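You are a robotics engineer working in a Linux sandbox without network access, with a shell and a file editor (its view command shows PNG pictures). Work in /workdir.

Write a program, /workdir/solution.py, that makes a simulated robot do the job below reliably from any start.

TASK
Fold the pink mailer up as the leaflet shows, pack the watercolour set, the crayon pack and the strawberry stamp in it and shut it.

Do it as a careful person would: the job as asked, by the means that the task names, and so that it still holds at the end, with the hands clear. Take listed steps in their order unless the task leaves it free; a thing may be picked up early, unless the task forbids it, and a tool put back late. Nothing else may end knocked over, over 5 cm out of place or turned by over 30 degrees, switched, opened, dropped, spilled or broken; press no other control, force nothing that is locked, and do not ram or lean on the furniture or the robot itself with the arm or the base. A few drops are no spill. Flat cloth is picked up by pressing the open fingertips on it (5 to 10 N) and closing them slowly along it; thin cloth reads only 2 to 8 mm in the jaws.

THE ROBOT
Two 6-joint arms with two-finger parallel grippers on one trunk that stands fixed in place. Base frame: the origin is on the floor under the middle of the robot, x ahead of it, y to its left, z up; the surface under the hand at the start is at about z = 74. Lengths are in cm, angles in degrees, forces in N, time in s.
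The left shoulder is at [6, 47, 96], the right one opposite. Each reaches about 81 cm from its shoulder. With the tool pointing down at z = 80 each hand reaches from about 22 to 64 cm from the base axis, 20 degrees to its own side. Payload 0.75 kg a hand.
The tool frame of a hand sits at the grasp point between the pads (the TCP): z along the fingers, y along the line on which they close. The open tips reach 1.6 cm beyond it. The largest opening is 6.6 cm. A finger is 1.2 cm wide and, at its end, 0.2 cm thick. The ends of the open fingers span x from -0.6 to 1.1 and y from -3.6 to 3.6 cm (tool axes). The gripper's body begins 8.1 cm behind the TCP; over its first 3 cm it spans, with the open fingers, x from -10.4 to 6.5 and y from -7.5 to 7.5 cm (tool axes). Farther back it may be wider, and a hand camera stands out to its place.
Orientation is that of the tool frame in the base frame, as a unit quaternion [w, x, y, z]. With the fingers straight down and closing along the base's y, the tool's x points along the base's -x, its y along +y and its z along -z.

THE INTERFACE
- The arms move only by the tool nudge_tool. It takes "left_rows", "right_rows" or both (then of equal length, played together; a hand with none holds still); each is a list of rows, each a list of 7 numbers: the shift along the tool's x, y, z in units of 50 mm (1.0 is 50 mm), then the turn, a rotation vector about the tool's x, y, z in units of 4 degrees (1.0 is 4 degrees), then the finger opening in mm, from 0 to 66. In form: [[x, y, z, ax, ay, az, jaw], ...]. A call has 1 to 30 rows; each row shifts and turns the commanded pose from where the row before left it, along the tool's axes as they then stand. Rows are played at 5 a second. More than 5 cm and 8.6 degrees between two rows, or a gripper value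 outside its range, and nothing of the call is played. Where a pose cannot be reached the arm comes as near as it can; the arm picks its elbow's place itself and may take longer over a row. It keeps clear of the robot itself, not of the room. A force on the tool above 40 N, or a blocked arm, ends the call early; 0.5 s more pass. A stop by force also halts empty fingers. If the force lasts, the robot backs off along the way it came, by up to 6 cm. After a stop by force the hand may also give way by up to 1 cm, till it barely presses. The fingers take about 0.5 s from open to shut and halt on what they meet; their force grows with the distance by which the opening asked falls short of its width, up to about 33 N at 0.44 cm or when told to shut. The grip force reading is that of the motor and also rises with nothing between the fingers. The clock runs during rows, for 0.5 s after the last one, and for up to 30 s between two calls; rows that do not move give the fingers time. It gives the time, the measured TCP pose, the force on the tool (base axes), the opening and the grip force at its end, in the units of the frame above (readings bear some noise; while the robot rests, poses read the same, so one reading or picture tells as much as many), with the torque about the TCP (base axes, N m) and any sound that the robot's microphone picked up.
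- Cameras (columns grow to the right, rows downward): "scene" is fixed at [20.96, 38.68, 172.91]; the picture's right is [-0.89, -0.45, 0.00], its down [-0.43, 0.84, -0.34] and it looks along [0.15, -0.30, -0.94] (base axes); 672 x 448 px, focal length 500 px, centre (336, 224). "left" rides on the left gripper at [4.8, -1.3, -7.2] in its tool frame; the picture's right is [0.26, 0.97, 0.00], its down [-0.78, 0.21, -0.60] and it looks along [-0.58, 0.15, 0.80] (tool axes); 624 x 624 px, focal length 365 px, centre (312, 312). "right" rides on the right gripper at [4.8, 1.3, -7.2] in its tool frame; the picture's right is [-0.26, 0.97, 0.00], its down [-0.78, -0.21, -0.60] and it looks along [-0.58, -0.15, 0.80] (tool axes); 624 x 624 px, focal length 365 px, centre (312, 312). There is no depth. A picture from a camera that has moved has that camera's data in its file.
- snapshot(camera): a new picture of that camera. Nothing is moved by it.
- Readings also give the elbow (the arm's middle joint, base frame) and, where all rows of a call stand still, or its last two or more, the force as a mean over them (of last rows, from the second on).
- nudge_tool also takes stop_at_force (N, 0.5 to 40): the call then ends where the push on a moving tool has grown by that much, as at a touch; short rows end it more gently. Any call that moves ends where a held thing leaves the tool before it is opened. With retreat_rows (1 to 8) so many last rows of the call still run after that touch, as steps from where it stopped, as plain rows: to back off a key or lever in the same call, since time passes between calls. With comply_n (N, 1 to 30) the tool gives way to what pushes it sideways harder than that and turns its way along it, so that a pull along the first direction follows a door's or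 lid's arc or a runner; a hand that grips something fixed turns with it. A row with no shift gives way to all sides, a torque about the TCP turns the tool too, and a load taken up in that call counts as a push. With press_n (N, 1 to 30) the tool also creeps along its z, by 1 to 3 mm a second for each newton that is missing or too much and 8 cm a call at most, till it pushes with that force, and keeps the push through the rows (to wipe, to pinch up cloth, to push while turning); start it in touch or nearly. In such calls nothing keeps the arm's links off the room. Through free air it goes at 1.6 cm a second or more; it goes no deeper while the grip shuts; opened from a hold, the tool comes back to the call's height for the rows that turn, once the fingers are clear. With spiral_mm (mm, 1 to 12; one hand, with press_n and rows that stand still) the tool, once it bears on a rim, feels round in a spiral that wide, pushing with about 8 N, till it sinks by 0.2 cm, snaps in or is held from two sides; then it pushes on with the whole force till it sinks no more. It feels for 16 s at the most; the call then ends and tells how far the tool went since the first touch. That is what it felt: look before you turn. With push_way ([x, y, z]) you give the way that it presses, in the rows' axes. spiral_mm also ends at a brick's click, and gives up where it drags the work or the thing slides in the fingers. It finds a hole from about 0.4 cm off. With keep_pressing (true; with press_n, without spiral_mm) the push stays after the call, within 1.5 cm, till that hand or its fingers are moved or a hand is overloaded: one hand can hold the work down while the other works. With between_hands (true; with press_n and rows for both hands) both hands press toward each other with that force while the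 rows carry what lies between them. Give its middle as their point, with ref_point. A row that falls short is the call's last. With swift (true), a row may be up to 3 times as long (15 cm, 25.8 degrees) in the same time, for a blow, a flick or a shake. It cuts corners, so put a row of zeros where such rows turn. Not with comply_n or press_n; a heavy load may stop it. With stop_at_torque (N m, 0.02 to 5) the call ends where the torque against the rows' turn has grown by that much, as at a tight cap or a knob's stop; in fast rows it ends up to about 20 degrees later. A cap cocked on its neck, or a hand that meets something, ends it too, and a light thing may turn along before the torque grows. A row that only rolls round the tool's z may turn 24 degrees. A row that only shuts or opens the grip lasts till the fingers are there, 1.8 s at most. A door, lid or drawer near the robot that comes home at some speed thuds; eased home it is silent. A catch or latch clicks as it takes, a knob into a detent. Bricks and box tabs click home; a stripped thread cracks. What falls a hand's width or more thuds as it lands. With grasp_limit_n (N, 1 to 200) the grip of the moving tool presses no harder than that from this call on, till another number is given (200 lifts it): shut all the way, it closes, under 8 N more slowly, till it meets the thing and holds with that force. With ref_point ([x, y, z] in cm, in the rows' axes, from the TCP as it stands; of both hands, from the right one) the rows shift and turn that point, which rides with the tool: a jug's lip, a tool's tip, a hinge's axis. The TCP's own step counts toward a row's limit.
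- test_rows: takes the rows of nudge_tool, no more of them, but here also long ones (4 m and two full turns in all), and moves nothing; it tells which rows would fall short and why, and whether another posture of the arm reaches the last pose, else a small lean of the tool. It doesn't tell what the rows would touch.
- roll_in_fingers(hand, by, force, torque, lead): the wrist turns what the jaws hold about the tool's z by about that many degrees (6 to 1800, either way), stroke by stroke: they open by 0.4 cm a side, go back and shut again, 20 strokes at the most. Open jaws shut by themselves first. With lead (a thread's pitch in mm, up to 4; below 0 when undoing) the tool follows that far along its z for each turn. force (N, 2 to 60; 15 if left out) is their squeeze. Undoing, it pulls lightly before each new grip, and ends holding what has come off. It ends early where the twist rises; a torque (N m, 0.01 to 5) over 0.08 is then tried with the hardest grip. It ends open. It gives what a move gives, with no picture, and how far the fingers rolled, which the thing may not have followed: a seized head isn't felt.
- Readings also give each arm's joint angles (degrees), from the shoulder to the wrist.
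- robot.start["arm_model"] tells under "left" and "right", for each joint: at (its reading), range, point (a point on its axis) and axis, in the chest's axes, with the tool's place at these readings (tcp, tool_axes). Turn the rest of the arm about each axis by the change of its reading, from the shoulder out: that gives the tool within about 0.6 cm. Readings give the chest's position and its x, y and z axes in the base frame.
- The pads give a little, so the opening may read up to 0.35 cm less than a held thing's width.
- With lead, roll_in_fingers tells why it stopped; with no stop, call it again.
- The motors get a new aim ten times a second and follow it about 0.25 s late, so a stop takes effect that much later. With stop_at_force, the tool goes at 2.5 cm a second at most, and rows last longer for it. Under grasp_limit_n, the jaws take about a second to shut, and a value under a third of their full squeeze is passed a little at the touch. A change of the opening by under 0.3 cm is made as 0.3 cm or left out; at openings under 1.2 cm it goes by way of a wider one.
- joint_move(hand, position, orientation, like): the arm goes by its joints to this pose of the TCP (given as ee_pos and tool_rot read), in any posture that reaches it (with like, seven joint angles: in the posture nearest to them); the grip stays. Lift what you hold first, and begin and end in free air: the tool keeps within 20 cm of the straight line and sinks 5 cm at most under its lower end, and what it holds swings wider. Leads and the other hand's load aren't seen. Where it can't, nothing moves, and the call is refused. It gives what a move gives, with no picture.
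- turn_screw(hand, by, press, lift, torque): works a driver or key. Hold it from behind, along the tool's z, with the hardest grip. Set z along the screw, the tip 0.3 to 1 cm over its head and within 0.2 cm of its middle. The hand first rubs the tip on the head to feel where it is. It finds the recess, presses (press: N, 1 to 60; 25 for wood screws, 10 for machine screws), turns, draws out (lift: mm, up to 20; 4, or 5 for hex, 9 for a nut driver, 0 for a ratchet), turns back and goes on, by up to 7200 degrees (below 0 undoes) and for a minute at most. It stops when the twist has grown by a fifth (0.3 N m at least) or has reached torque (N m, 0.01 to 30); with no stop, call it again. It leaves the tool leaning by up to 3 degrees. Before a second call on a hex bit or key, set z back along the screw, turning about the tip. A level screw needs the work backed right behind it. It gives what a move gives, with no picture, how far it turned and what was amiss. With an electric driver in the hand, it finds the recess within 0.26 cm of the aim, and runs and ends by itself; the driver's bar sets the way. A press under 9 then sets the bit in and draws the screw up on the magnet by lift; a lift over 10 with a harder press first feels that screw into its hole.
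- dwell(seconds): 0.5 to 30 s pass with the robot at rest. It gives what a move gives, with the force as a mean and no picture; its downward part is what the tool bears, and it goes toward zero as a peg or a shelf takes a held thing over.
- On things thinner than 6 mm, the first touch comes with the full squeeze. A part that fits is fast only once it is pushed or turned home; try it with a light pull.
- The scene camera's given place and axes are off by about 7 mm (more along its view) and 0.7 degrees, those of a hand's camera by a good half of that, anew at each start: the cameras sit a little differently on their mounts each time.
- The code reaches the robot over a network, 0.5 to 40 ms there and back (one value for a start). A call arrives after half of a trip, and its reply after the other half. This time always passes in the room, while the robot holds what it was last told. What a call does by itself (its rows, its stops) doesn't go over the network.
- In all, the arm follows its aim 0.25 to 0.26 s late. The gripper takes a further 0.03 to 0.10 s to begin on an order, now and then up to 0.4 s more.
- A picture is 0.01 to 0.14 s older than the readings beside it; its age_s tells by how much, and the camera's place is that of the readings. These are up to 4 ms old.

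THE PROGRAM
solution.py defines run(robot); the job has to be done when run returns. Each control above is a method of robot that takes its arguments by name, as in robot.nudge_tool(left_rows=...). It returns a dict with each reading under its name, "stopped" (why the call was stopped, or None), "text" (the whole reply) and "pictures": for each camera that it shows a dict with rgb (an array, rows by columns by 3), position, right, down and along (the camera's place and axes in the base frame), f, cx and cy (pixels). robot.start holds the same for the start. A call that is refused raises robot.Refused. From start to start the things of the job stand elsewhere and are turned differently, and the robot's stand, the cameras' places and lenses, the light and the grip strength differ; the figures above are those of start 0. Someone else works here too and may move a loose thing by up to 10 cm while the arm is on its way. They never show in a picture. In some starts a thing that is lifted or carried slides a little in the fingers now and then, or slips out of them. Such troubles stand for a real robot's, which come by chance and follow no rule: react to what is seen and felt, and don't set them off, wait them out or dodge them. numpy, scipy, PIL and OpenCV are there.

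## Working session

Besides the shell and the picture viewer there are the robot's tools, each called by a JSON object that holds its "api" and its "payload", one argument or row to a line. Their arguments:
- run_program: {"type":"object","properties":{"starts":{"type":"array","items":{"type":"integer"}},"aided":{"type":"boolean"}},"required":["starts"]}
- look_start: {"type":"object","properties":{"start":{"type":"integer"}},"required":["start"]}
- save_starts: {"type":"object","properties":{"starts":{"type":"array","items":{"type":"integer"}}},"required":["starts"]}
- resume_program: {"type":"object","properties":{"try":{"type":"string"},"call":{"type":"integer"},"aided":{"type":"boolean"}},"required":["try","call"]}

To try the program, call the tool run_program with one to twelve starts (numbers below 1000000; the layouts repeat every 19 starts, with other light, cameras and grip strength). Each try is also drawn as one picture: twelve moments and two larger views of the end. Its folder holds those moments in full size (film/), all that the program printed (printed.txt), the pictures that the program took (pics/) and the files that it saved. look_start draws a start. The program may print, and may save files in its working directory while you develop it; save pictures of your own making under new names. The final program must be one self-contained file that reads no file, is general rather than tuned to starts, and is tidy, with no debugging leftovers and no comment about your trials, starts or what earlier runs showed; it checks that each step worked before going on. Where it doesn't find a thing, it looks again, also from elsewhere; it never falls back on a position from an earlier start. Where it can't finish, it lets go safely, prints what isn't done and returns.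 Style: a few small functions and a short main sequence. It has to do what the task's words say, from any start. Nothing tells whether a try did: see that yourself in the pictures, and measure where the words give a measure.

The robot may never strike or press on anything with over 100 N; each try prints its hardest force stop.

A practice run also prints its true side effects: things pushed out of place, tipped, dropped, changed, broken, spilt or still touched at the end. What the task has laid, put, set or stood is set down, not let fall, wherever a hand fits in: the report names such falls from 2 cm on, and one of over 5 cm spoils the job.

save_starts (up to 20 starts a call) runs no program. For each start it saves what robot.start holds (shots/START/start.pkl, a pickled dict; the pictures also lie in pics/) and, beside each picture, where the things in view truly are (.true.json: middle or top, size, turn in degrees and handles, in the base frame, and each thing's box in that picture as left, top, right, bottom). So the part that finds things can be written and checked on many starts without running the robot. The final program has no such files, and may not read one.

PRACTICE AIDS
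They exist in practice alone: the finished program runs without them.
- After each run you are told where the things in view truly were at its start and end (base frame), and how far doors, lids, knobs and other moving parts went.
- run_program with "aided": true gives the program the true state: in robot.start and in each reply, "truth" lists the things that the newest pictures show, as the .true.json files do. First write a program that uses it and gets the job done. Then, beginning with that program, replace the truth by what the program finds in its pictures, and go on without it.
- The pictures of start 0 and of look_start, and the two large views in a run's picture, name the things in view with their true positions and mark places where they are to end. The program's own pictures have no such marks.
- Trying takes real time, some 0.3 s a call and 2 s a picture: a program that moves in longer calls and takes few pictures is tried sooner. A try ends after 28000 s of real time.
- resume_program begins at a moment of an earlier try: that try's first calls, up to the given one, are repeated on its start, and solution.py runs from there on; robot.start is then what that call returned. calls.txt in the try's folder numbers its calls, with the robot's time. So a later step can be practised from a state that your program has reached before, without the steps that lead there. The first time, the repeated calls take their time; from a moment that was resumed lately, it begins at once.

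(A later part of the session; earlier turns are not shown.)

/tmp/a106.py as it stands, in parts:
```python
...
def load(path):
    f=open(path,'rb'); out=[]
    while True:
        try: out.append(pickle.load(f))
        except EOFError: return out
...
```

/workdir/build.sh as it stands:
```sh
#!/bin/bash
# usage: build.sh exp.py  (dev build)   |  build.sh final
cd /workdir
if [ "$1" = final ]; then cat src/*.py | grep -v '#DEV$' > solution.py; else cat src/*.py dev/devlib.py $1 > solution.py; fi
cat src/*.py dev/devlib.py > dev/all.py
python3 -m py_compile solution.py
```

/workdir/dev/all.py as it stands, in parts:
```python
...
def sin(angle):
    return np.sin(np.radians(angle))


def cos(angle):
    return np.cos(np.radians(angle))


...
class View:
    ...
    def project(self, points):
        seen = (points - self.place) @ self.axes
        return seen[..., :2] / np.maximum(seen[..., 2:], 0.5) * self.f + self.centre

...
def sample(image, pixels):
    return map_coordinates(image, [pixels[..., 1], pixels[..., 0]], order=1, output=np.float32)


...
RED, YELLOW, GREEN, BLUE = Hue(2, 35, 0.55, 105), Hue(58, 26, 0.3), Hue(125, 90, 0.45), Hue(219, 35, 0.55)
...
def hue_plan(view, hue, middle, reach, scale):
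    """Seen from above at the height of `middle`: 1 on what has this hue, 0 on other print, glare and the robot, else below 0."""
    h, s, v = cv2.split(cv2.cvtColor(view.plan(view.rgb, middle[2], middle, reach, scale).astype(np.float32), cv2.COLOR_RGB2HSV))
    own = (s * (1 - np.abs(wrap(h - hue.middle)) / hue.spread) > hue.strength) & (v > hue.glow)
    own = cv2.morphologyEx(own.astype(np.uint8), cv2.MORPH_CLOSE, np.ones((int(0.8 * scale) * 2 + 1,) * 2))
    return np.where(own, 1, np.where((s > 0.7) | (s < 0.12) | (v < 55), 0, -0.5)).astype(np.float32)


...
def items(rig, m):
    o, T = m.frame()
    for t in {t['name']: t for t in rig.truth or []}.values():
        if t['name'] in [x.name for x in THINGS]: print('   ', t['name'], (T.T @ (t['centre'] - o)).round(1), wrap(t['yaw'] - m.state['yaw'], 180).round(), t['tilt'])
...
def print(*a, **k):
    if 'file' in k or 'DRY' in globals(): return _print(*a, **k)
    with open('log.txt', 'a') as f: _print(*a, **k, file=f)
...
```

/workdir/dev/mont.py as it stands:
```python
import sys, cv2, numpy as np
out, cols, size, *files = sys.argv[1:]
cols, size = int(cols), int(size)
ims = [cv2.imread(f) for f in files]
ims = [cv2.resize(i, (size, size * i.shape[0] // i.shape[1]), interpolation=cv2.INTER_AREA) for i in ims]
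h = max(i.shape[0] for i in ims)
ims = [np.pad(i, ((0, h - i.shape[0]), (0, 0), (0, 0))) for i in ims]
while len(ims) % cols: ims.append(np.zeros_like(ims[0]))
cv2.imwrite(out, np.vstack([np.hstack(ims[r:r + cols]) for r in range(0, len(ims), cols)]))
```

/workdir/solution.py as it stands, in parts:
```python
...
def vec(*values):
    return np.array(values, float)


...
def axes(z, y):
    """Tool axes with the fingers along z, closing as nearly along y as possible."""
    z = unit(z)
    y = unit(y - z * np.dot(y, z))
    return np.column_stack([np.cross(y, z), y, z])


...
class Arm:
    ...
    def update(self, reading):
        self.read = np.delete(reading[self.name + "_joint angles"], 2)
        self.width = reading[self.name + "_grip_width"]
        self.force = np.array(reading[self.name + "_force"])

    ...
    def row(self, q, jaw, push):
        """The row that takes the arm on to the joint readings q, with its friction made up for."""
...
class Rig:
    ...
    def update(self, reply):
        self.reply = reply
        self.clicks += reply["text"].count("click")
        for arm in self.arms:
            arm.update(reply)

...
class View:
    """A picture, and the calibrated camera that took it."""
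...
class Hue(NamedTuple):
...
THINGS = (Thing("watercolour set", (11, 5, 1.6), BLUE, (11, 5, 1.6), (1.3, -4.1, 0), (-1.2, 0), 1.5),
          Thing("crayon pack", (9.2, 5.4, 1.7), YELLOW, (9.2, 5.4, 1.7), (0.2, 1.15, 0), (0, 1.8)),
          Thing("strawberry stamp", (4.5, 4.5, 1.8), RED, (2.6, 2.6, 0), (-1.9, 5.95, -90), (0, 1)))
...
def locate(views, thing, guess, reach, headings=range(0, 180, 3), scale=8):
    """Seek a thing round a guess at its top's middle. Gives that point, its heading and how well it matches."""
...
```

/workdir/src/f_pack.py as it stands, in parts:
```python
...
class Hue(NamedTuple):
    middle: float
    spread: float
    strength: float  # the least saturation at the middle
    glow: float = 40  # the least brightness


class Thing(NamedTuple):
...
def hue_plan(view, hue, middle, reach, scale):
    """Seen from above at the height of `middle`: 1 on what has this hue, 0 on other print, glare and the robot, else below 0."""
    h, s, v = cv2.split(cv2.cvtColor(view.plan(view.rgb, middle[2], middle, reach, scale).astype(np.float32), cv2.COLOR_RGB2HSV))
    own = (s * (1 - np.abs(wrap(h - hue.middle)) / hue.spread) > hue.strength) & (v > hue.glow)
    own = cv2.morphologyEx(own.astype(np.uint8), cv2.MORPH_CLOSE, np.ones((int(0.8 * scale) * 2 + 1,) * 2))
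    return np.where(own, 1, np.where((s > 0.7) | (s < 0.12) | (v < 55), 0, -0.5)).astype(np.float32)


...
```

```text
truly, at the start (base frame, cm): pink mailer middle [29.3, 2.2, 74.2], turned -76.0 degrees; watercolour set middle [35.6, -26.6, 75.7], turned -94.0 degrees; pink mailer inside top [29.7, 2.3, 74.3], turned -76.0 degrees; crayon pack middle [26.8, -26.2, 75.8], turned -89.0 degrees; strawberry stamp middle [44.4, -27.0, 75.8], turned -87.0 degrees; prize board middle [35.6, -26.6, 74.5], turned -92.0 degrees; pink mailer right inner wall middle [34.5, -18.8, 74.1], turned to -0.0 degrees (shut 90.0, open 0.0); pink mailer right wall top middle [33.6, -15.2, 74.2], turned to -0.0 degrees (shut 90.0, open 0.0); pink mailer right outer wall middle [32.7, -11.6, 74.2], turned to 0.0 degrees (shut 90.0, open 0.0); pink mailer right front ear middle [22.9, -13.2, 74.1], turned to -0.0 degrees (shut 90.0, open 0.0); pink mailer front wall middle [19.6, -0.1, 74.1], turned to 0.0 degrees (shut 90.0, open 0.0); pink mailer back wall middle [39.1, 4.6, 74.2], turned to -0.0 degrees (shut 90.0, open 0.0); pink mailer right back ear middle [42.2, -8.5, 74.2], turned to -0.0 degrees (shut 90.0, open 0.0); pink mailer left outer wall middle [26.0, 16.1, 74.2], turned to -0.0 degrees (shut 90.0, open 0.0); pink mailer left front ear middle [16.5, 13.0, 74.1], turned to 0.0 degrees (shut 90.0, open 0.0); pink mailer left back ear middle [35.8, 17.7, 74.2], turned to 0.0 degrees (shut 90.0, open 0.0)
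truly, at the end (base frame, cm): prize board middle [35.6, -25.7, 74.4], turned -96.0 degrees; pink mailer right wall top middle [39.1, -10.5, 80.9], turned to 93.2 degrees (shut 90.0, open 0.0); pink mailer left wall top middle [37.5, 10.5, 80.9], turned to 94.4 degrees (shut 90.0, open 0.0); pink mailer right outer wall middle [39.1, -10.8, 77.6], turned to 89.6 degrees (shut 90.0, open 0.0); pink mailer right inner wall middle [39.1, -10.1, 77.6], turned to 86.1 degrees (shut 90.0, open 0.0); pink mailer right lid wing middle [39.0, -9.5, 78.2], turned to 94.6 degrees (shut 90.0, open 0.0); pink mailer left outer wall middle [37.5, 10.8, 77.6], turned to 89.6 degrees (shut 90.0, open 0.0); pink mailer left inner wall middle [37.6, 10.1, 77.5], turned to 84.9 degrees (shut 90.0, open 0.0); pink mailer left lid wing middle [37.6, 9.4, 78.2], turned to 94.9 degrees (shut 90.0, open 0.0)
truly, parts that move: pink mailer right inner wall turns from 90 (shut) to 0 (open) degrees: -0 at the start, -0.1 to 110.7 on the way, 86.1 at the end; pink mailer right wall top turns from 90 (shut) to 0 (open) degrees: -0 at the start, -1 to 98.1 on the way, 93.2 at the end; pink mailer right outer wall turns from 90 (shut) to 0 (open) degrees: 0 at the start, -5.4 to 90.4 on the way, 89.6 at the end; pink mailer right front ear turns from 90 (shut) to 0 (open) degrees: -0 at the start, -46.2 to 142.6 on the way, 89.6 at the end; pink mailer front wall turns from 90 (shut) to 0 (open) degrees: 0 at the start, 0 to 151.6 on the way, 89.2 at the end; pink mailer back wall turns from 90 (shut) to 0 (open) degrees: -0 at the start, -0 to 91.1 on the way, 91.1 at the end; pink mailer right back ear turns from 90 (shut) to 0 (open) degrees: -0 at the start, -4.5 to 141.7 on the way, 89.6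 at the end; pink mailer left outer wall turns from 90 (shut) to 0 (open) degrees: -0 at the start, -0.1 to 90.4 on the way, 89.6 at the end
The mailer is folded, packed and shut.

start 226: the program ran to its end; ended at 1226 s after 465 calls; force stops 0; side effects: none; picture: runs/125_start226/film.png
truly, at the start (base frame, cm): pink mailer middle [32.9, 12.6, 74.1], turned -81.0 degrees; watercolour set middle [39.8, -30.0, 75.7], turned 59.0 degrees; pink mailer inside top [33.3, 12.7, 74.3], turned -81.0 degrees; crayon pack middle [47.5, -34.3, 75.7], turned 64.0 degrees; strawberry stamp middle [32.2, -25.7, 75.8], turned 66.0 degrees; prize board middle [39.8, -30.0, 74.4], turned 61.0 degrees; pink mailer right front ear middle [25.3, -2.3, 74.1], turned to -0.0 degrees (shut 90.0, open 0.0); pink mailer front wall middle [23.0, 11.0, 74.1], turned to 0.0 degrees (shut 90.0, open 0.0); pink mailer right outer wall middle [35.2, -1.4, 74.1], turned to 0.0 degrees (shut 90.0, open 0.0); pink mailer right wall top middle [35.8, -5.1, 74.1], turned to 0.0 degrees (shut 90.0, open 0.0); pink mailer right inner wall middle [36.4, -8.8, 74.1], turned to 0.0 degrees (shut 90.0, open 0.0); pink mailer right back ear middle [44.9, 0.9, 74.1], turned to 0.0 degrees (shut 90.0, open 0.0); pink mailer back wall middle [42.9, 14.2, 74.1], turned to -0.0 degrees (shut 90.0, open 0.0); pink mailer left front ear middle [21.0, 24.4, 74.1], turned to -0.0 degrees (shut 90.0, open 0.0); pink mailer left outer wall middle [30.7, 26.7, 74.1], turned to 0.0 degrees (shut 90.0, open 0.0); pink mailer left wall top middle [30.1, 30.4, 74.1], turned to 0.0 degrees (shut 90.0, open 0.0)
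truly, at the end (base frame, cm): prize board middle [39.8, -30.0, 74.4], turned 61.0 degrees; pink mailer right wall top middle [38.8, -11.1, 80.9], turned to 93.5 degrees (shut 90.0, open 0.0); pink mailer left wall top middle [38.1, 10.0, 80.9], turned to 94.4 degrees (shut 90.0, open 0.0); pink mailer right outer wall middle [38.8, -11.4, 77.6], turned to 89.6 degrees (shut 90.0, open 0.0); pink mailer right inner wall middle [38.8, -10.7, 77.6], turned to 85.9 degrees (shut 90.0, open 0.0); pink mailer right lid wing middle [38.8, -10.0, 78.2], turned to 94.7 degrees (shut 90.0, open 0.0); pink mailer left outer wall middle [38.1, 10.3, 77.6], turned to 89.6 degrees (shut 90.0, open 0.0); pink mailer left inner wall middle [38.2, 9.6, 77.5], turned to 84.9 degrees (shut 90.0, open 0.0); pink mailer left lid wing middle [38.2, 9.0, 78.2], turned to 93.5 degrees (shut 90.0, open 0.0)
truly, parts that move: pink mailer right front ear turns from 90 (shut) to 0 (open) degrees: -0 at the start, -53.4 to 142.1 on the way, 89.6 at the end; pink mailer front wall turns from 90 (shut) to 0 (open) degrees: 0 at the start, 0 to 153.6 on the way, 89.2 at the end; pink mailer right outer wall turns from 90 (shut) to 0 (open) degrees: 0 at the start, -0.6 to 91.5 on the way, 89.6 at the end; pink mailer right wall top turns from 90 (shut) to 0 (open) degrees: 0 at the start, -1.1 to 98.2 on the way, 93.5 at the end; pink mailer right inner wall turns from 90 (shut) to 0 (open) degrees: 0 at the start, 0 to 109.6 on the way, 85.9 at the end; pink mailer right back ear turns from 90 (shut) to 0 (open) degrees: 0 at the start, -4 to 142.4 on the way, 89.6 at the end; pink mailer back wall turns from 90 (shut) to 0 (open) degrees: -0 at the start, -0 to 91.1 on the way, 91.1 at the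 end; pink mailer left front ear turns from 90 (shut) to 0 (open) degrees: -0 at the start, -53.4 to 145 on the way, 89.6 at the end
The mailer is folded, packed and shut.

start 227: the program ran to its end; ended at 1259 s after 481 calls; force stops 0; side effects: none; picture: runs/125_start227/film.png
truly, at the start (base frame, cm): pink mailer middle [37.6, 9.4, 74.1], turned -54.0 degrees; watercolour set middle [42.2, -26.1, 75.7], turned -67.0 degrees; pink mailer inside top [37.9, 9.7, 74.3], turned -54.0 degrees; crayon pack middle [34.2, -29.8, 75.7], turned -62.0 degrees; strawberry stamp middle [50.2, -22.3, 75.8], turned -60.0 degrees; prize board middle [42.2, -26.1, 74.4], turned -65.0 degrees; pink mailer front wall middle [29.6, 3.5, 74.1], turned to 0.0 degrees (shut 90.0, open 0.0); pink mailer right inner wall middle [50.5, -8.0, 74.1], turned to 0.0 degrees (shut 90.0, open 0.0); pink mailer right front ear middle [37.7, -7.3, 74.1], turned to -0.0 degrees (shut 90.0, open 0.0); pink mailer left front ear middle [21.6, 14.4, 74.1], turned to -0.0 degrees (shut 90.0, open 0.0); pink mailer right wall top middle [48.3, -5.0, 74.1], turned to 0.0 degrees (shut 90.0, open 0.0); pink mailer left outer wall middle [29.1, 20.9, 74.1], turned to 0.0 degrees (shut 90.0, open 0.0); pink mailer right outer wall middle [46.1, -2.0, 74.1], turned to 0.0 degrees (shut 90.0, open 0.0); pink mailer left wall top middle [26.9, 23.9, 74.1], turned to 0.0 degrees (shut 90.0, open 0.0); pink mailer back wall middle [45.7, 15.4, 74.1], turned to -0.0 degrees (shut 90.0, open 0.0); pink mailer left inner wall middle [24.7, 26.9, 74.1], turned to 0.0 degrees (shut 90.0, open 0.0)
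truly, at the end (base frame, cm): prize board middle [42.2, -26.1, 74.4], turned -65.0 degrees; pink mailer right wall top middle [39.3, -10.7, 80.9], turned to 93.7 degrees (shut 90.0, open 0.0); pink mailer left wall top middle [38.3, 10.3, 80.9], turned to 93.3 degrees (shut 90.0, open 0.0); pink mailer right outer wall middle [39.3, -11.0, 77.6], turned to 89.6 degrees (shut 90.0, open 0.0); pink mailer right inner wall middle [39.2, -10.3, 77.6], turned to 85.7 degrees (shut 90.0, open 0.0); pink mailer left outer wall middle [38.3, 10.7, 77.6], turned to 89.6 degrees (shut 90.0, open 0.0); pink mailer right lid wing middle [39.2, -9.7, 78.2], turned to 93.8 degrees (shut 90.0, open 0.0); pink mailer left inner wall middle [38.3, 10.0, 77.6], turned to 86.1 degrees (shut 90.0, open 0.0); pink mailer left lid wing middle [38.3, 9.3, 78.2], turned to 95.0 degrees (shut 90.0, open 0.0)
truly, parts that move: pink mailer front wall turns from 90 (shut) to 0 (open) degrees: 0 at the start, 0 to 153.5 on the way, 89.2 at the end; pink mailer right inner wall turns from 90 (shut) to 0 (open) degrees: 0 at the start, 0 to 107.2 on the way, 85.7 at the end; pink mailer right front ear turns from 90 (shut) to 0 (open) degrees: -0 at the start, -52.9 to 143.9 on the way, 89.6 at the end; pink mailer left front ear turns from 90 (shut) to 0 (open) degrees: -0 at the start, -52.9 to 149.3 on the way, 89.6 at the end; pink mailer right wall top turns from 90 (shut) to 0 (open) degrees: 0 at the start, -1 to 98.1 on the way, 93.7 at the end; pink mailer left outer wall turns from 90 (shut) to 0 (open) degrees: 0 at the start, -0.1 to 90.4 on the way, 89.6 at the end; pink mailer right outer wall turns from 90 (shut) to 0 (open) degrees: 0 at the start, -0.8 to 90.5 on the way,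 89.6 at the end; pink mailer left wall top turns from 90 (shut) to 0 (open) degrees: 0 at the start, 0 to 98.2 on the way, 93.3 at the end
The mailer is folded, packed and shut.
```

```bash
cd /workdir && cat dev/inbox.py; python3 - <<'EOF'
import json,glob,numpy as np
for f in sorted(glob.glob('runs/125_start216/pics/*_right.json')):
    n=int(f.split('/')[-1][:3]); d=json.load(open(f))
    if 400<n<520: print(n, np.round(d['position'],0), end=' | ')
EOF
```

```text
"""inbox.py TRY OUT: montage of each run's last look into the open mailer (right camera above it)."""
import sys, glob, json, os, cv2, numpy as np
tiles=[]
for d in sorted(glob.glob(f'/workdir/runs/{sys.argv[1]}_start*'), key=lambda d:int(d.split('start')[1])):
    best=None
    for j in sorted(glob.glob(d+'/pics/*_right.json')):
        c=json.load(open(j)); p=np.array(c['position'])
        if abs(p[1])<8 and 93<p[2]<99 and int(os.path.basename(j)[:3])>300: best=j
    im=cv2.imread(best[:-4]+'png') if best else np.zeros((624,624,3),np.uint8)
    im=cv2.resize(im[:470],(420,316)); cv2.putText(im,d.split('start')[1],(5,25),0,0.9,(255,255,255),2); tiles.append(im)
while len(tiles)%4: tiles.append(tiles[0]*0)
cv2.imwrite(sys.argv[2],np.vstack([np.hstack(tiles[i:i+4]) for i in range(0,len(tiles),4)]))
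401 [ 44. -18.  91.] | 410 [ 40. -48. 107.] | 415 [ 43. -21.  98.] | 418 [ 42. -15.  95.] | 421 [ 42. -18.  91.] | 426 [ 42. -20.  84.] | 431 [37. -4. 92.] | 436 [33. -1. 96.] | 442 [ 41. -48. 107.] | 447 [ 33. -23.  98.] | 450 [ 32. -17.  95.] | 453 [ 32. -20.  91.] | 458 [ 32. -22.  84.] | 463 [35.  3. 92.] | 468 [33. -1. 96.] | 474 [ 40. -48. 107.] | 478 [ 48. -20.  98.] | 481 [ 43. -16.  95.] | 484 [ 45. -18.  91.] | 489 [ 49. -18.  84.] | 493 [28.  1. 91.] | 498 [34. -1. 96.] | 503 [ 40. -48. 107.] | 507 [ 27. -23. 108.] | 510 [ 27. -38. 108.] | 513 [ 41. -30. 109.] | 516 [ 39. -20. 109.] | 
```

```bash
cd /workdir && python3 dev/mont.py /tmp/m.png 3 560 runs/125_start216/pics/{421_right,484_right,489_right,493_right,498_right,499_scene}.png; ls runs/125_start216/pics | grep png | awk -F_ '$1>495 && $1<535' | tr '\n' ' '
```

```text
498_right.png 501_scene.png 502_left.png 503_right.png 504_scene.png 507_right.png 510_right.png 513_right.png 516_right.png 521_right.png 524_scene.png 525_left.png 526_right.png 527_scene.png 530_right.png 533_right.png [ WARN:0@0.064] global loadsave.cpp:275 findDecoder imread_('runs/125_start216/pics/499_scene.png'): can't open/read file: check file path/integrity
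Traceback (most recent call last):
  File "/workdir/dev/mont.py", line 5, in <module>
    ims = [cv2.resize(i, (size, size * i.shape[0] // i.shape[1]), interpolation=cv2.INTER_AREA) for i in ims]
                                       ^^^^^^^
AttributeError: 'NoneType' object has no attribute 'shape'
```

View /tmp/m.png

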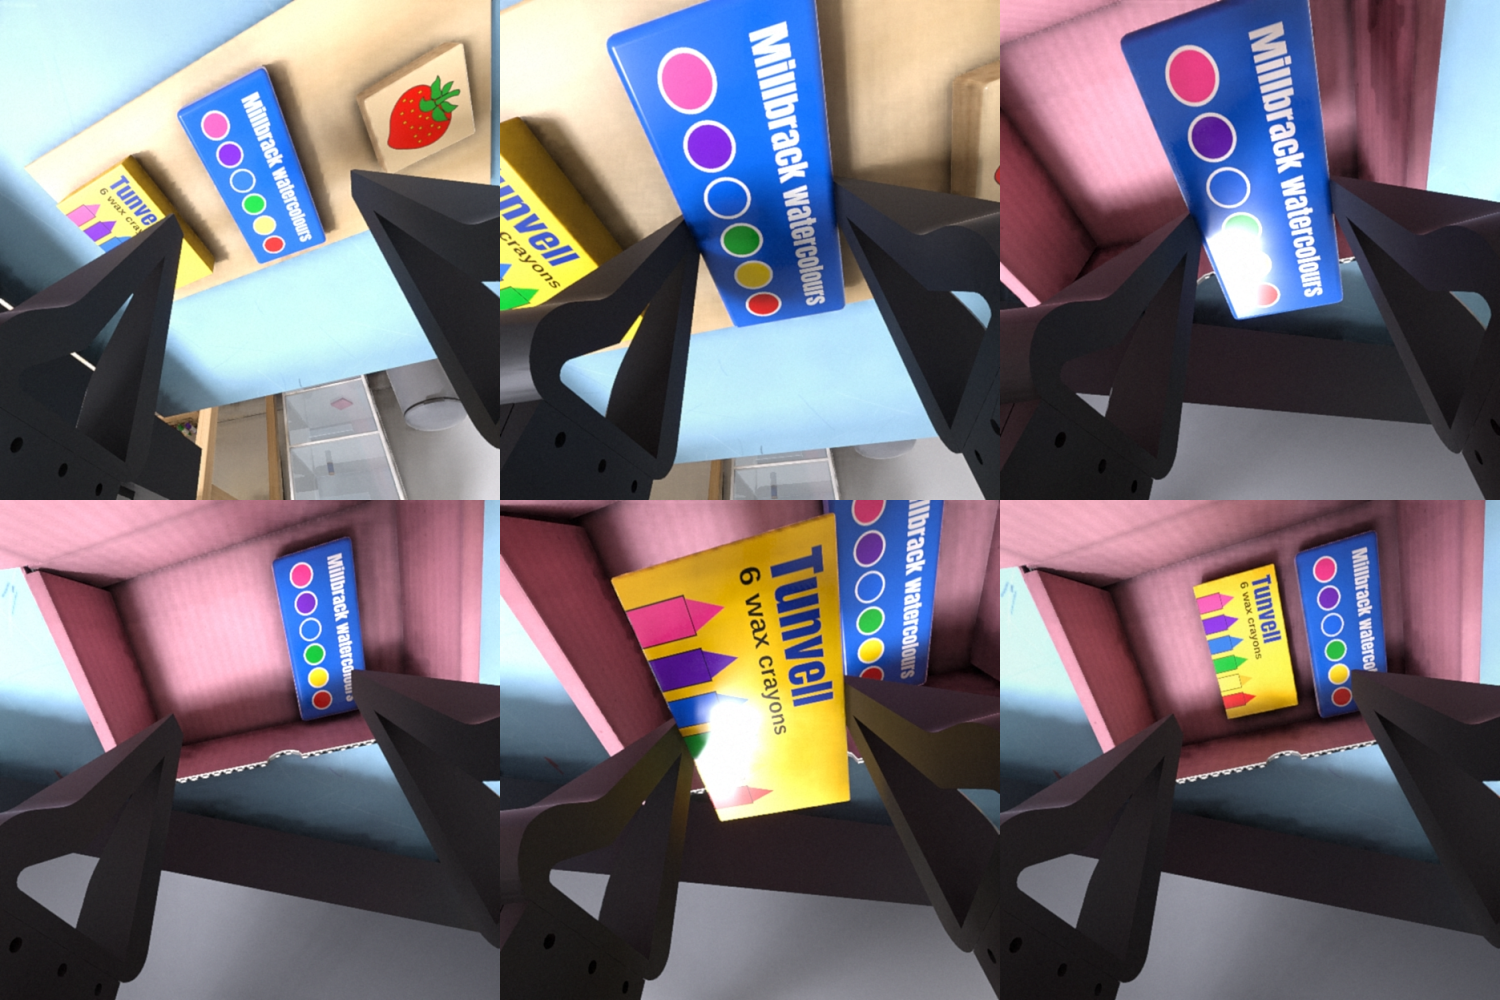

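```bash
cd /workdir && python3 dev/mont.py /tmp/m.png 3 500 runs/125_start216/pics/{421_right,484_right,489_right,493_right,498_right,501_scene}.png
```

```text
(no output)
```

View /tmp/m.png

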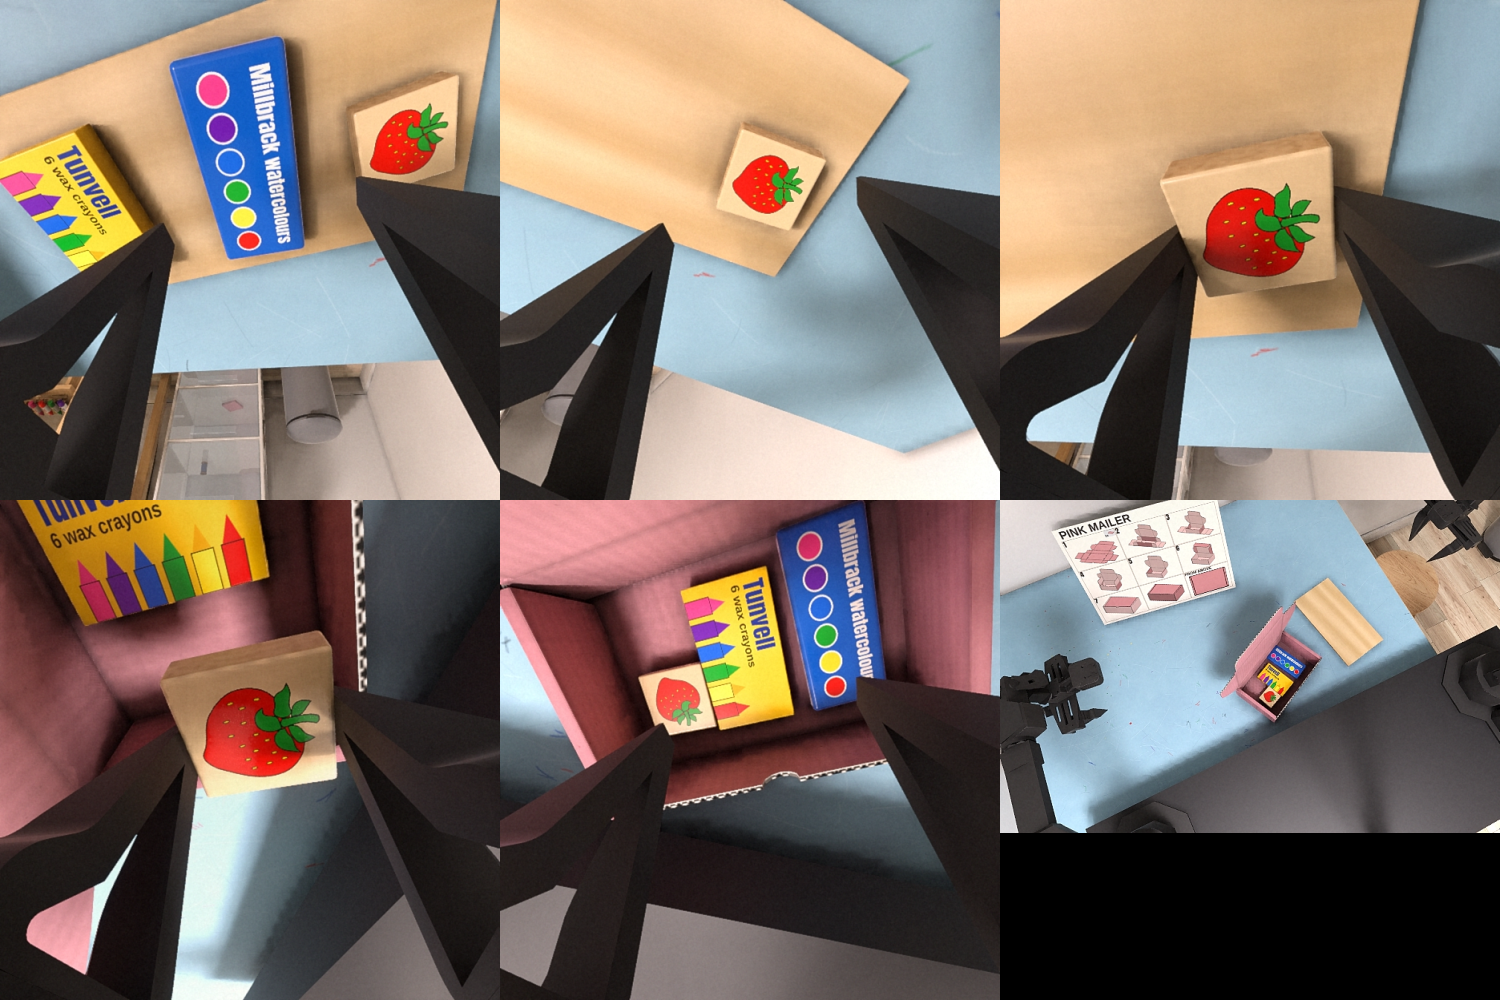

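```bash
cd /workdir && cat > dev/packscore.py <<'EOF'
import sys, glob, json, os, cv2, numpy as np
g = {'__name__': 'x'}; exec(open('/workdir/solution.py').read(), g); globals().update({k: v for k, v in g.items() if not k.startswith('__')})
def view(j):
    c = json.load(open(j)); v = View.__new__(View); v.rgb = cv2.imread(j[:-4] + 'png')[..., ::-1].copy(); v.f = c['f']
    v.centre = vec(c['cx'], c['cy']) - .5; v.place = np.array(c['position']); v.axes = axes(c['along'], np.array(c['down'])); return v
if __name__ == '__main__':
  for t in sys.argv[1:]:
    for d in sorted(glob.glob(f'/workdir/runs/{t}_start*'), key=lambda d: int(d.split('start')[1])):
        js = [j for j in sorted(glob.glob(d + '/pics/*_right.json')) if (lambda p: abs(p[1]) < 8 and 93 < p[2] < 99 and 30 < p[0] < 37)(json.load(open(j))['position']) and int(os.path.basename(j)[:3]) > 300]
        out = []
        for j in js[:4]:
            v = view(j); row = []
            for th in THINGS + (THINGS[2]._replace(hue=Hue(2, 35, 0.45, 130)), ):
                row.append(locate([v], th, vec(32, 0, 76), 10, range(0, 180, 15), 5)[2])
            out.append(' '.join(f'{x:.2f}' for x in row))
        print(d.split('/')[-1], ' | '.join(out))
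EOF
python3 dev/packscore.py 125 122 117 116 113
```

```text
125_start216 0.84 0.01 0.19 0.19 | 0.83 0.84 0.88 0.30 | 0.82 0.86 0.90 0.85 | 0.84 0.85 0.86 0.83
125_start217 0.80 0.01 0.11 0.13 | 0.76 0.92 0.36 0.37 | 0.74 0.92 0.78 0.84
125_start218 0.80 0.01 0.12 0.13 | 0.81 0.89 0.38 0.38 | 0.80 0.87 0.77 0.78
125_start219 0.81 0.02 0.13 0.13 | 0.74 0.90 0.38 0.37 | 0.73 0.89 0.93 0.92
125_start220 0.80 0.01 0.15 0.16 | 0.75 0.83 0.35 0.89 | 0.75 0.85 0.56 0.87
125_start221 0.78 0.01 0.19 0.21 | 0.74 0.82 0.20 0.25 | 0.72 0.82 0.75 0.83
125_start222 0.84 0.01 0.23 0.23 | 0.81 0.93 0.36 0.38 | 0.80 0.93 0.83 0.81
125_start223 0.83 0.01 0.21 0.21 | 0.85 0.94 0.31 0.35 | 0.88 0.94 0.81 0.83
125_start224 0.91 0.01 0.27 0.27 | 0.88 0.98 0.34 0.36 | 0.92 0.98 0.78 0.85
125_start225 0.75 0.01 0.23 0.24 | 0.70 0.91 0.31 0.33 | 0.71 0.92 0.76 0.83
125_start226 0.83 0.02 0.11 0.12 | 0.79 0.94 0.37 0.38 | 0.82 0.89 0.84 0.89
125_start227 0.81 0.01 0.16 0.16 | 0.80 0.87 0.28 0.29 | 0.82 0.88 0.76 0.76
122_start77 0.86 0.02 0.12 0.12 | 0.89 0.94 0.38 0.39 | 0.86 0.92 0.63 0.86
122_start87 0.84 0.01 0.17 0.16 | 0.83 0.90 0.38 0.38 | 0.85 0.89 0.85 0.87
122_start88 0.85 0.03 0.15 0.15 | 0.80 0.86 0.21 0.24 | 0.80 0.85 0.77 0.84
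122_start102 0.86 0.01 0.17 0.18 | 0.86 0.93 0.25 0.28 | 0.86 0.89 0.82 0.86
122_start113 0.81 0.01 0.17 0.18 | 0.81 0.92 0.30 0.31 | 0.82 0.92 0.74 0.82
122_start115 0.84 0.02 0.11 0.11 | 0.79 0.97 0.35 0.36 | 0.83 0.96 0.72 0.90
122_start118 0.87 0.02 0.13 0.13 | 0.88 1.00 0.33 0.35 | 0.89 0.98 0.79 0.84
122_start204 0.78 0.01 0.19 0.19 | 0.77 0.82 0.29 0.29 | 0.76 0.85 0.73 0.80
122_start212 0.84 0.01 0.16 0.16 | 0.76 0.94 0.38 0.38 | 0.78 0.88 0.86 0.87
122_start213 0.88 0.04 0.16 0.16 | 0.84 0.91 0.26 0.27 | 0.84 0.88 0.79 0.80
122_start214 0.77 0.01 0.16 0.18 | 0.74 0.97 0.16 0.18 | 0.76 0.95 0.78 0.81
122_start215 0.73 0.01 0.15 0.15 | 0.72 0.93 0.32 0.33 | 0.73 0.87 0.84 0.90
117_start200 0.77 0.01 0.16 0.17 | 0.75 0.91 0.38 0.38 | 0.77 0.88 0.86 0.94
117_start201 0.88 0.01 0.17 0.18 | 0.82 0.93 0.40 0.40 | 0.83 0.93 0.92 0.92
117_start202 0.78 0.01 0.16 0.16 | 0.72 0.86 0.20 0.24 | 0.74 0.85 0.76 0.76
117_start203 0.72 0.02 0.17 0.13 | 0.64 0.85 0.30 0.30 | 0.66 0.85 0.86 0.84
117_start204 0.64 0.01 0.15 0.15 | 0.60 0.82 0.27 0.29 | 0.62 0.82 0.76 0.86
117_start205 0.87 0.01 0.16 0.12 | 0.82 0.94 0.26 0.29 | 0.83 0.93 0.78 0.85
117_start206 0.77 0.01 0.14 0.14 | 0.68 0.92 0.29 0.29 | 0.70 0.93 0.77 0.78
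117_start207 0.79 0.01 0.19 0.19 | 0.71 0.87 0.39 0.39 | 0.73 0.85 0.87 0.87
117_start208 0.78 0.01 0.20 0.20 | 0.70 0.84 0.30 0.33 | 0.69 0.83 0.80 0.81
117_start209 0.76 0.01 0.15 0.17 | 0.71 0.84 0.38 0.38 | 0.70 0.82 0.83 0.84
117_start210 0.88 0.01 0.18 0.19 | 0.80 0.92 0.39 0.39 | 0.80 0.92 0.86 0.89
117_start211 0.85 0.01 0.19 0.21 | 0.79 0.91 0.23 0.39 | 0.83 0.90 0.77 0.91
116_start106 0.82 0.01 0.19 0.21 | 0.80 0.80 0.40 0.40 | 0.79 0.79 0.84 0.85
116_start112 0.80 0.01 0.17 0.18 | 0.79 0.92 0.36 0.77 | 0.78 0.93 0.68 0.84
116_start113 0.82 0.01 0.14 0.15 | 0.75 0.92 0.27 0.29 | 0.76 0.93 0.77 0.86
116_start114 0.79 0.01 0.16 0.18 | 0.72 0.84 0.36 0.36 | 0.74 0.85 0.83 0.85
116_start115 0.83 0.03 0.17 0.19 | 0.77 0.97 0.39 0.39 | 0.79 0.96 0.87 0.89
116_start116 0.80 0.01 0.18 0.18 | 0.73 0.90 0.28 0.28 | 0.74 0.90 0.81 0.89
116_start117 0.84 0.01 0.14 0.15 | 0.74 0.95 0.40 0.40 | 0.76 0.93 0.91 0.93
116_start118 0.02 0.02 0.15 0.15 | 0.88 0.02 0.18 0.18 | 0.79 0.97 0.33 0.34 | 0.79 0.95 0.76 0.83
116_start122 0.74 0.01 0.20 0.20 | 0.69 0.87 0.36 0.36 | 0.67 0.87 0.78 0.80
116_start125 0.75 0.01 0.17 0.19 | 0.73 0.88 0.35 0.35 | 0.71 0.88 0.84 0.85
116_start126 0.78 0.01 0.18 0.17 | 0.68 0.88 0.29 0.29 | 0.70 0.86 0.79 0.86
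116_start128 0.76 0.01 0.19 0.15 | 0.71 0.93 0.30 0.32 | 0.74 0.94 0.85 0.86
113_start100 0.78 0.03 0.18 0.13 | 0.71 0.89 0.29 0.30 | 0.70 0.88 0.84 0.86
113_start101 0.74 0.01 0.15 0.15 | 0.70 0.82 0.28 0.29 | 0.72 0.83 0.86 0.90
113_start102 0.84 0.01 0.18 0.18 | 0.75 0.94 0.29 0.30 | 0.75 0.93 0.87 0.90
113_start103 0.75 0.01 0.18 0.18 | 0.71 0.84 0.54 0.81 | 0.70 0.84 0.81 0.87
113_start104 0.70 0.01 0.15 0.14 | 0.61 0.77 0.36 0.36 | 0.60 0.77 0.68 0.77
113_start105 0.74 0.01 0.16 0.15 | 0.70 0.85 0.35 0.34 | 0.66 0.83 0.81 0.89
113_start106 
113_start107 0.03 0.03 0.13 0.13 | 0.76 0.03 0.14 0.15 | 0.71 0.84 0.29 0.31 | 0.71 0.83 0.76 0.77
113_start108 0.82 0.01 0.21 0.22 | 0.73 0.92 0.35 0.45 | 0.74 0.90 0.88 0.88
113_start109 0.01 0.01 0.14 0.14 | 0.75 0.01 0.15 0.15 | 0.67 0.90 0.30 0.31 | 0.66 0.94 0.74 0.79
113_start110 0.83 0.01 0.16 0.16 | 0.76 0.90 0.28 0.28 | 0.77 0.86 0.78 0.85
113_start111 0.77 0.01 0.21 0.22 | 0.69 0.88 0.24 0.25 | 0.71 0.87 0.76 0.76
```

```bash
cd /workdir && cat > dev/packscore2.py <<'EOF'
exec(open('/workdir/dev/packscore.py').read().split("if __name__")[0])
from multiprocessing import Pool
H = [Hue(30, 20, 0.08, 120), Hue(28, 20, 0.1, 140), Hue(30, 24, 0.12, 140), Hue(26, 20, 0.08, 150), Hue(28, 18, 0.05, 150), Hue(26, 24, 0.1, 150)]
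def one(d):
    js = [j for j in sorted(glob.glob(d + '/pics/*_right.json')) if (lambda p: abs(p[1]) < 8 and 93 < p[2] < 99 and 30 < p[0] < 37)(json.load(open(j))['position']) and int(os.path.basename(j)[:3]) > 300]
    if len(js) < 3: return None
    if '216' in d: js = js[:3]
    cv2.setNumThreads(1)
    st = THINGS[2]
    v = view(js[-1]); top = locate([v], st._replace(hue=H[1], patch=st.size), vec(32, 0, 76), 10, range(0, 90, 15), 5)[0]
    pts = top + np.array([(a, b, 0) for a in np.arange(-1.6, 1.7, .2) for b in np.arange(-1.6, 1.7, .2)])
    px = v.project(pts); rgb = np.array([sample(v.rgb[..., i], px) for i in range(3)]).T
    hsv = cv2.cvtColor(rgb[None].astype(np.float32), cv2.COLOR_RGB2HSV)[0]; w = hsv[(hsv[:, 1] < 0.45) & (hsv[:, 0] < 70)]
    return d.split('/')[-1], [[locate([view(j)], st._replace(hue=h, patch=st.size), vec(32, 0, 76), 10, range(0, 90, 15), 5)[2] for h in H] for j in js[-2:]], np.median(w, 0)
ds = [d for t in sys.argv[1:] for d in sorted(glob.glob(f'/workdir/runs/{t}_start*'))]
R = [r for r in Pool(4).map(one, ds) if r]
S = np.array([r[1] for r in R]); np.set_printoptions(precision=2, suppress=True)
W = np.array([r[2] for r in R]); print(len(R), 'wood hsv', np.percentile(W, [0, 5, 50, 95, 100], axis=0))
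for i, h in enumerate(H): print(h, 'neg', np.sort(S[:, 0, i])[-4:], 'pos', np.sort(S[:, 1, i])[:5], np.median(S[:, 1, i]).round(2), R[S[:, 0, i].argmax()][0], R[S[:, 1, i].argmin()][0])
EOF
nproc; python3 dev/packscore2.py 125 122 117 116 113 112 114
```

```text
2
76 wood hsv [[ 24.27   0.09 158.81]
 [ 26.29   0.15 207.1 ]
 [ 32.4    0.24 245.86]
 [ 51.2    0.33 254.7 ]
 [ 56.58   0.36 254.82]]
Hue(middle=30, spread=20, strength=0.08, glow=120) neg [0.94 0.95 0.95 0.96] pos [0.67 0.79 0.85 0.85 0.87] 0.91 112_start71 125_start226
Hue(middle=28, spread=20, strength=0.1, glow=140) neg [0.91 0.91 0.92 0.95] pos [0.57 0.62 0.66 0.7  0.72] 0.91 112_start71 112_start67
Hue(middle=30, spread=24, strength=0.12, glow=140) neg [0.94 0.94 0.94 0.95] pos [0.84 0.85 0.85 0.87 0.87] 0.91 112_start71 112_start72
Hue(middle=26, spread=20, strength=0.08, glow=150) neg [0.91 0.92 0.94 0.97] pos [0.6  0.73 0.8  0.83 0.83] 0.91 112_start71 122_start118
Hue(middle=28, spread=18, strength=0.05, glow=150) neg [0.91 0.92 0.93 0.96] pos [0.57 0.69 0.69 0.74 0.84] 0.91 112_start71 112_start67
Hue(middle=26, spread=24, strength=0.1, glow=150) neg [0.92 0.94 0.95 0.96] pos [0.7  0.82 0.84 0.85 0.86] 0.91 112_start71 125_start221
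```

```bash
cd /workdir && python3 - <<'EOF'
p='src/f_pack.py'; s=open(p).read()
def rep(a,b,n=1):
    global s
    assert s.count(a)==n, (a, s.count(a))
    s=s.replace(a,b)
rep("""    glow: float = 40  # the least brightness
""","""    glow: float = 40  # the least brightness
    most: float = 1  # the highest saturation
""")
rep("""> hue.strength) & (v > hue.glow)""","""> hue.strength) & (v > hue.glow) & (s <= hue.most)""")
open(p,'w').write(s)
EOF
./build.sh final
sed -i 's/^H = .*/H = [Hue(35, 35, 0.05, 140, .45), Hue(38, 30, 0.04, 140, .42), Hue(38, 36, 0.05, 130, .42), Hue(40, 28, 0.02, 130, .42), Hue(40, 36, 0.04, 140, .4)]/' dev/packscore2.py; python3 dev/packscore2.py 125 122 117 116 113 112 114
```

```text
76 wood hsv [[ 24.06   0.09 200.63]
 [ 26.31   0.15 211.53]
 [ 32.63   0.23 246.41]
 [ 52.16   0.32 254.62]
 [ 59.97   0.36 254.93]]
Hue(middle=35, spread=35, strength=0.05, glow=140, most=0.45) neg [0.88 0.89 0.93 0.94] pos [0.46 0.47 0.47 0.49 0.5 ] 0.61 116_start115 116_start118
Hue(middle=38, spread=30, strength=0.04, glow=140, most=0.42) neg [0.88 0.89 0.9  0.9 ] pos [0.43 0.44 0.44 0.47 0.47] 0.57 116_start115 122_start204
Hue(middle=38, spread=36, strength=0.05, glow=130, most=0.42) neg [0.88 0.9  0.91 0.94] pos [0.44 0.46 0.48 0.48 0.5 ] 0.61 116_start115 116_start118
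Hue(middle=40, spread=28, strength=0.02, glow=130, most=0.42) neg [0.88 0.88 0.92 0.94] pos [0.44 0.46 0.47 0.48 0.49] 0.59 122_start115 116_start118
Hue(middle=40, spread=36, strength=0.04, glow=140, most=0.4) neg [0.88 0.88 0.89 0.9 ] pos [0.44 0.45 0.46 0.47 0.48] 0.56 116_start115 122_start204
```

```bash
cd /workdir && cat > dev/packscore3.py <<'EOF'
exec(open('/workdir/dev/packscore.py').read().split("if __name__")[0])
from multiprocessing import Pool
WOOD = Hue(36, 36, 0.05, 135, .45)
def score(v):
    c = vec(32, 0, 76.1); sc = 5; R = 14
    red, wood = ((hue_plan(v, h, c, R, sc) > .5).astype(np.float32) for h in (RED, WOOD))
    y, x = np.mgrid[-15:16, -15:16] / sc; r = np.hypot(x, y)
    disc, ring = (r < 1.0).astype(np.float32), ((r > 1.5) & (r < 2.3)).astype(np.float32)
    a, b = cv2.filter2D(red, -1, disc / disc.sum()), cv2.filter2D(wood, -1, ring / ring.sum())
    X_, Y_ = np.mgrid[-R * sc:R * sc + 1, -R * sc:R * sc + 1] / sc
    u, w = X_ * cos(25) + Y_ * sin(25), -X_ * sin(25) + Y_ * cos(25)
    m = (abs(u) < 5.5) & (abs(w) < 9.5)
    return [np.minimum(a, b)[m].max(), np.minimum(a, b).max(), wood[m].sum() / sc ** 2, b[m].max()]
def one(d):
    js = [j for j in sorted(glob.glob(d + '/pics/*_right.json')) if (lambda p: abs(p[1]) < 8 and 93 < p[2] < 99 and 30 < p[0] < 37)(json.load(open(j))['position']) and int(os.path.basename(j)[:3]) > 300]
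    if len(js) < 3: return None
    if '216' in d: js = js[:3]
    return d.split('/')[-1], [score(view(j)) for j in js[-3:]]
ds = [d for t in sys.argv[1:] for d in sorted(glob.glob(f'/workdir/runs/{t}_start*'))]
R = [r for r in map(one, ds) if r]
S = np.array([r[1] for r in R]); np.set_printoptions(precision=2, suppress=True)
for i in range(4): print(i, 'neg', np.sort(S[:, :2, i].max(1))[-5:], 'pos', np.sort(S[:, 2, i])[:5], np.median(S[:, 2, i]).round(2), R[S[:, :2, i].max(1).argmax()][0], R[S[:, 2, i].argmin()][0])
EOF
python3 dev/packscore3.py 125 122 117 116 113 112 114
```

```text
0 neg [0.16 0.17 0.23 0.24 0.87] pos [0.84 0.84 0.84 0.85 0.85] 0.89 112_start71 122_start118
1 neg [0.17 0.22 0.23 0.24 0.87] pos [0.84 0.84 0.84 0.85 0.85] 0.89 112_start71 122_start118
2 neg [16.   16.68 18.12 21.   22.04] pos [15.64 15.68 16.16 17.36 17.64] 23.08 114_start103 113_start107
3 neg [0.65 0.66 0.76 0.84 0.88] pos [0.87 0.88 0.88 0.88 0.89] 0.93 112_start71 125_start225
```

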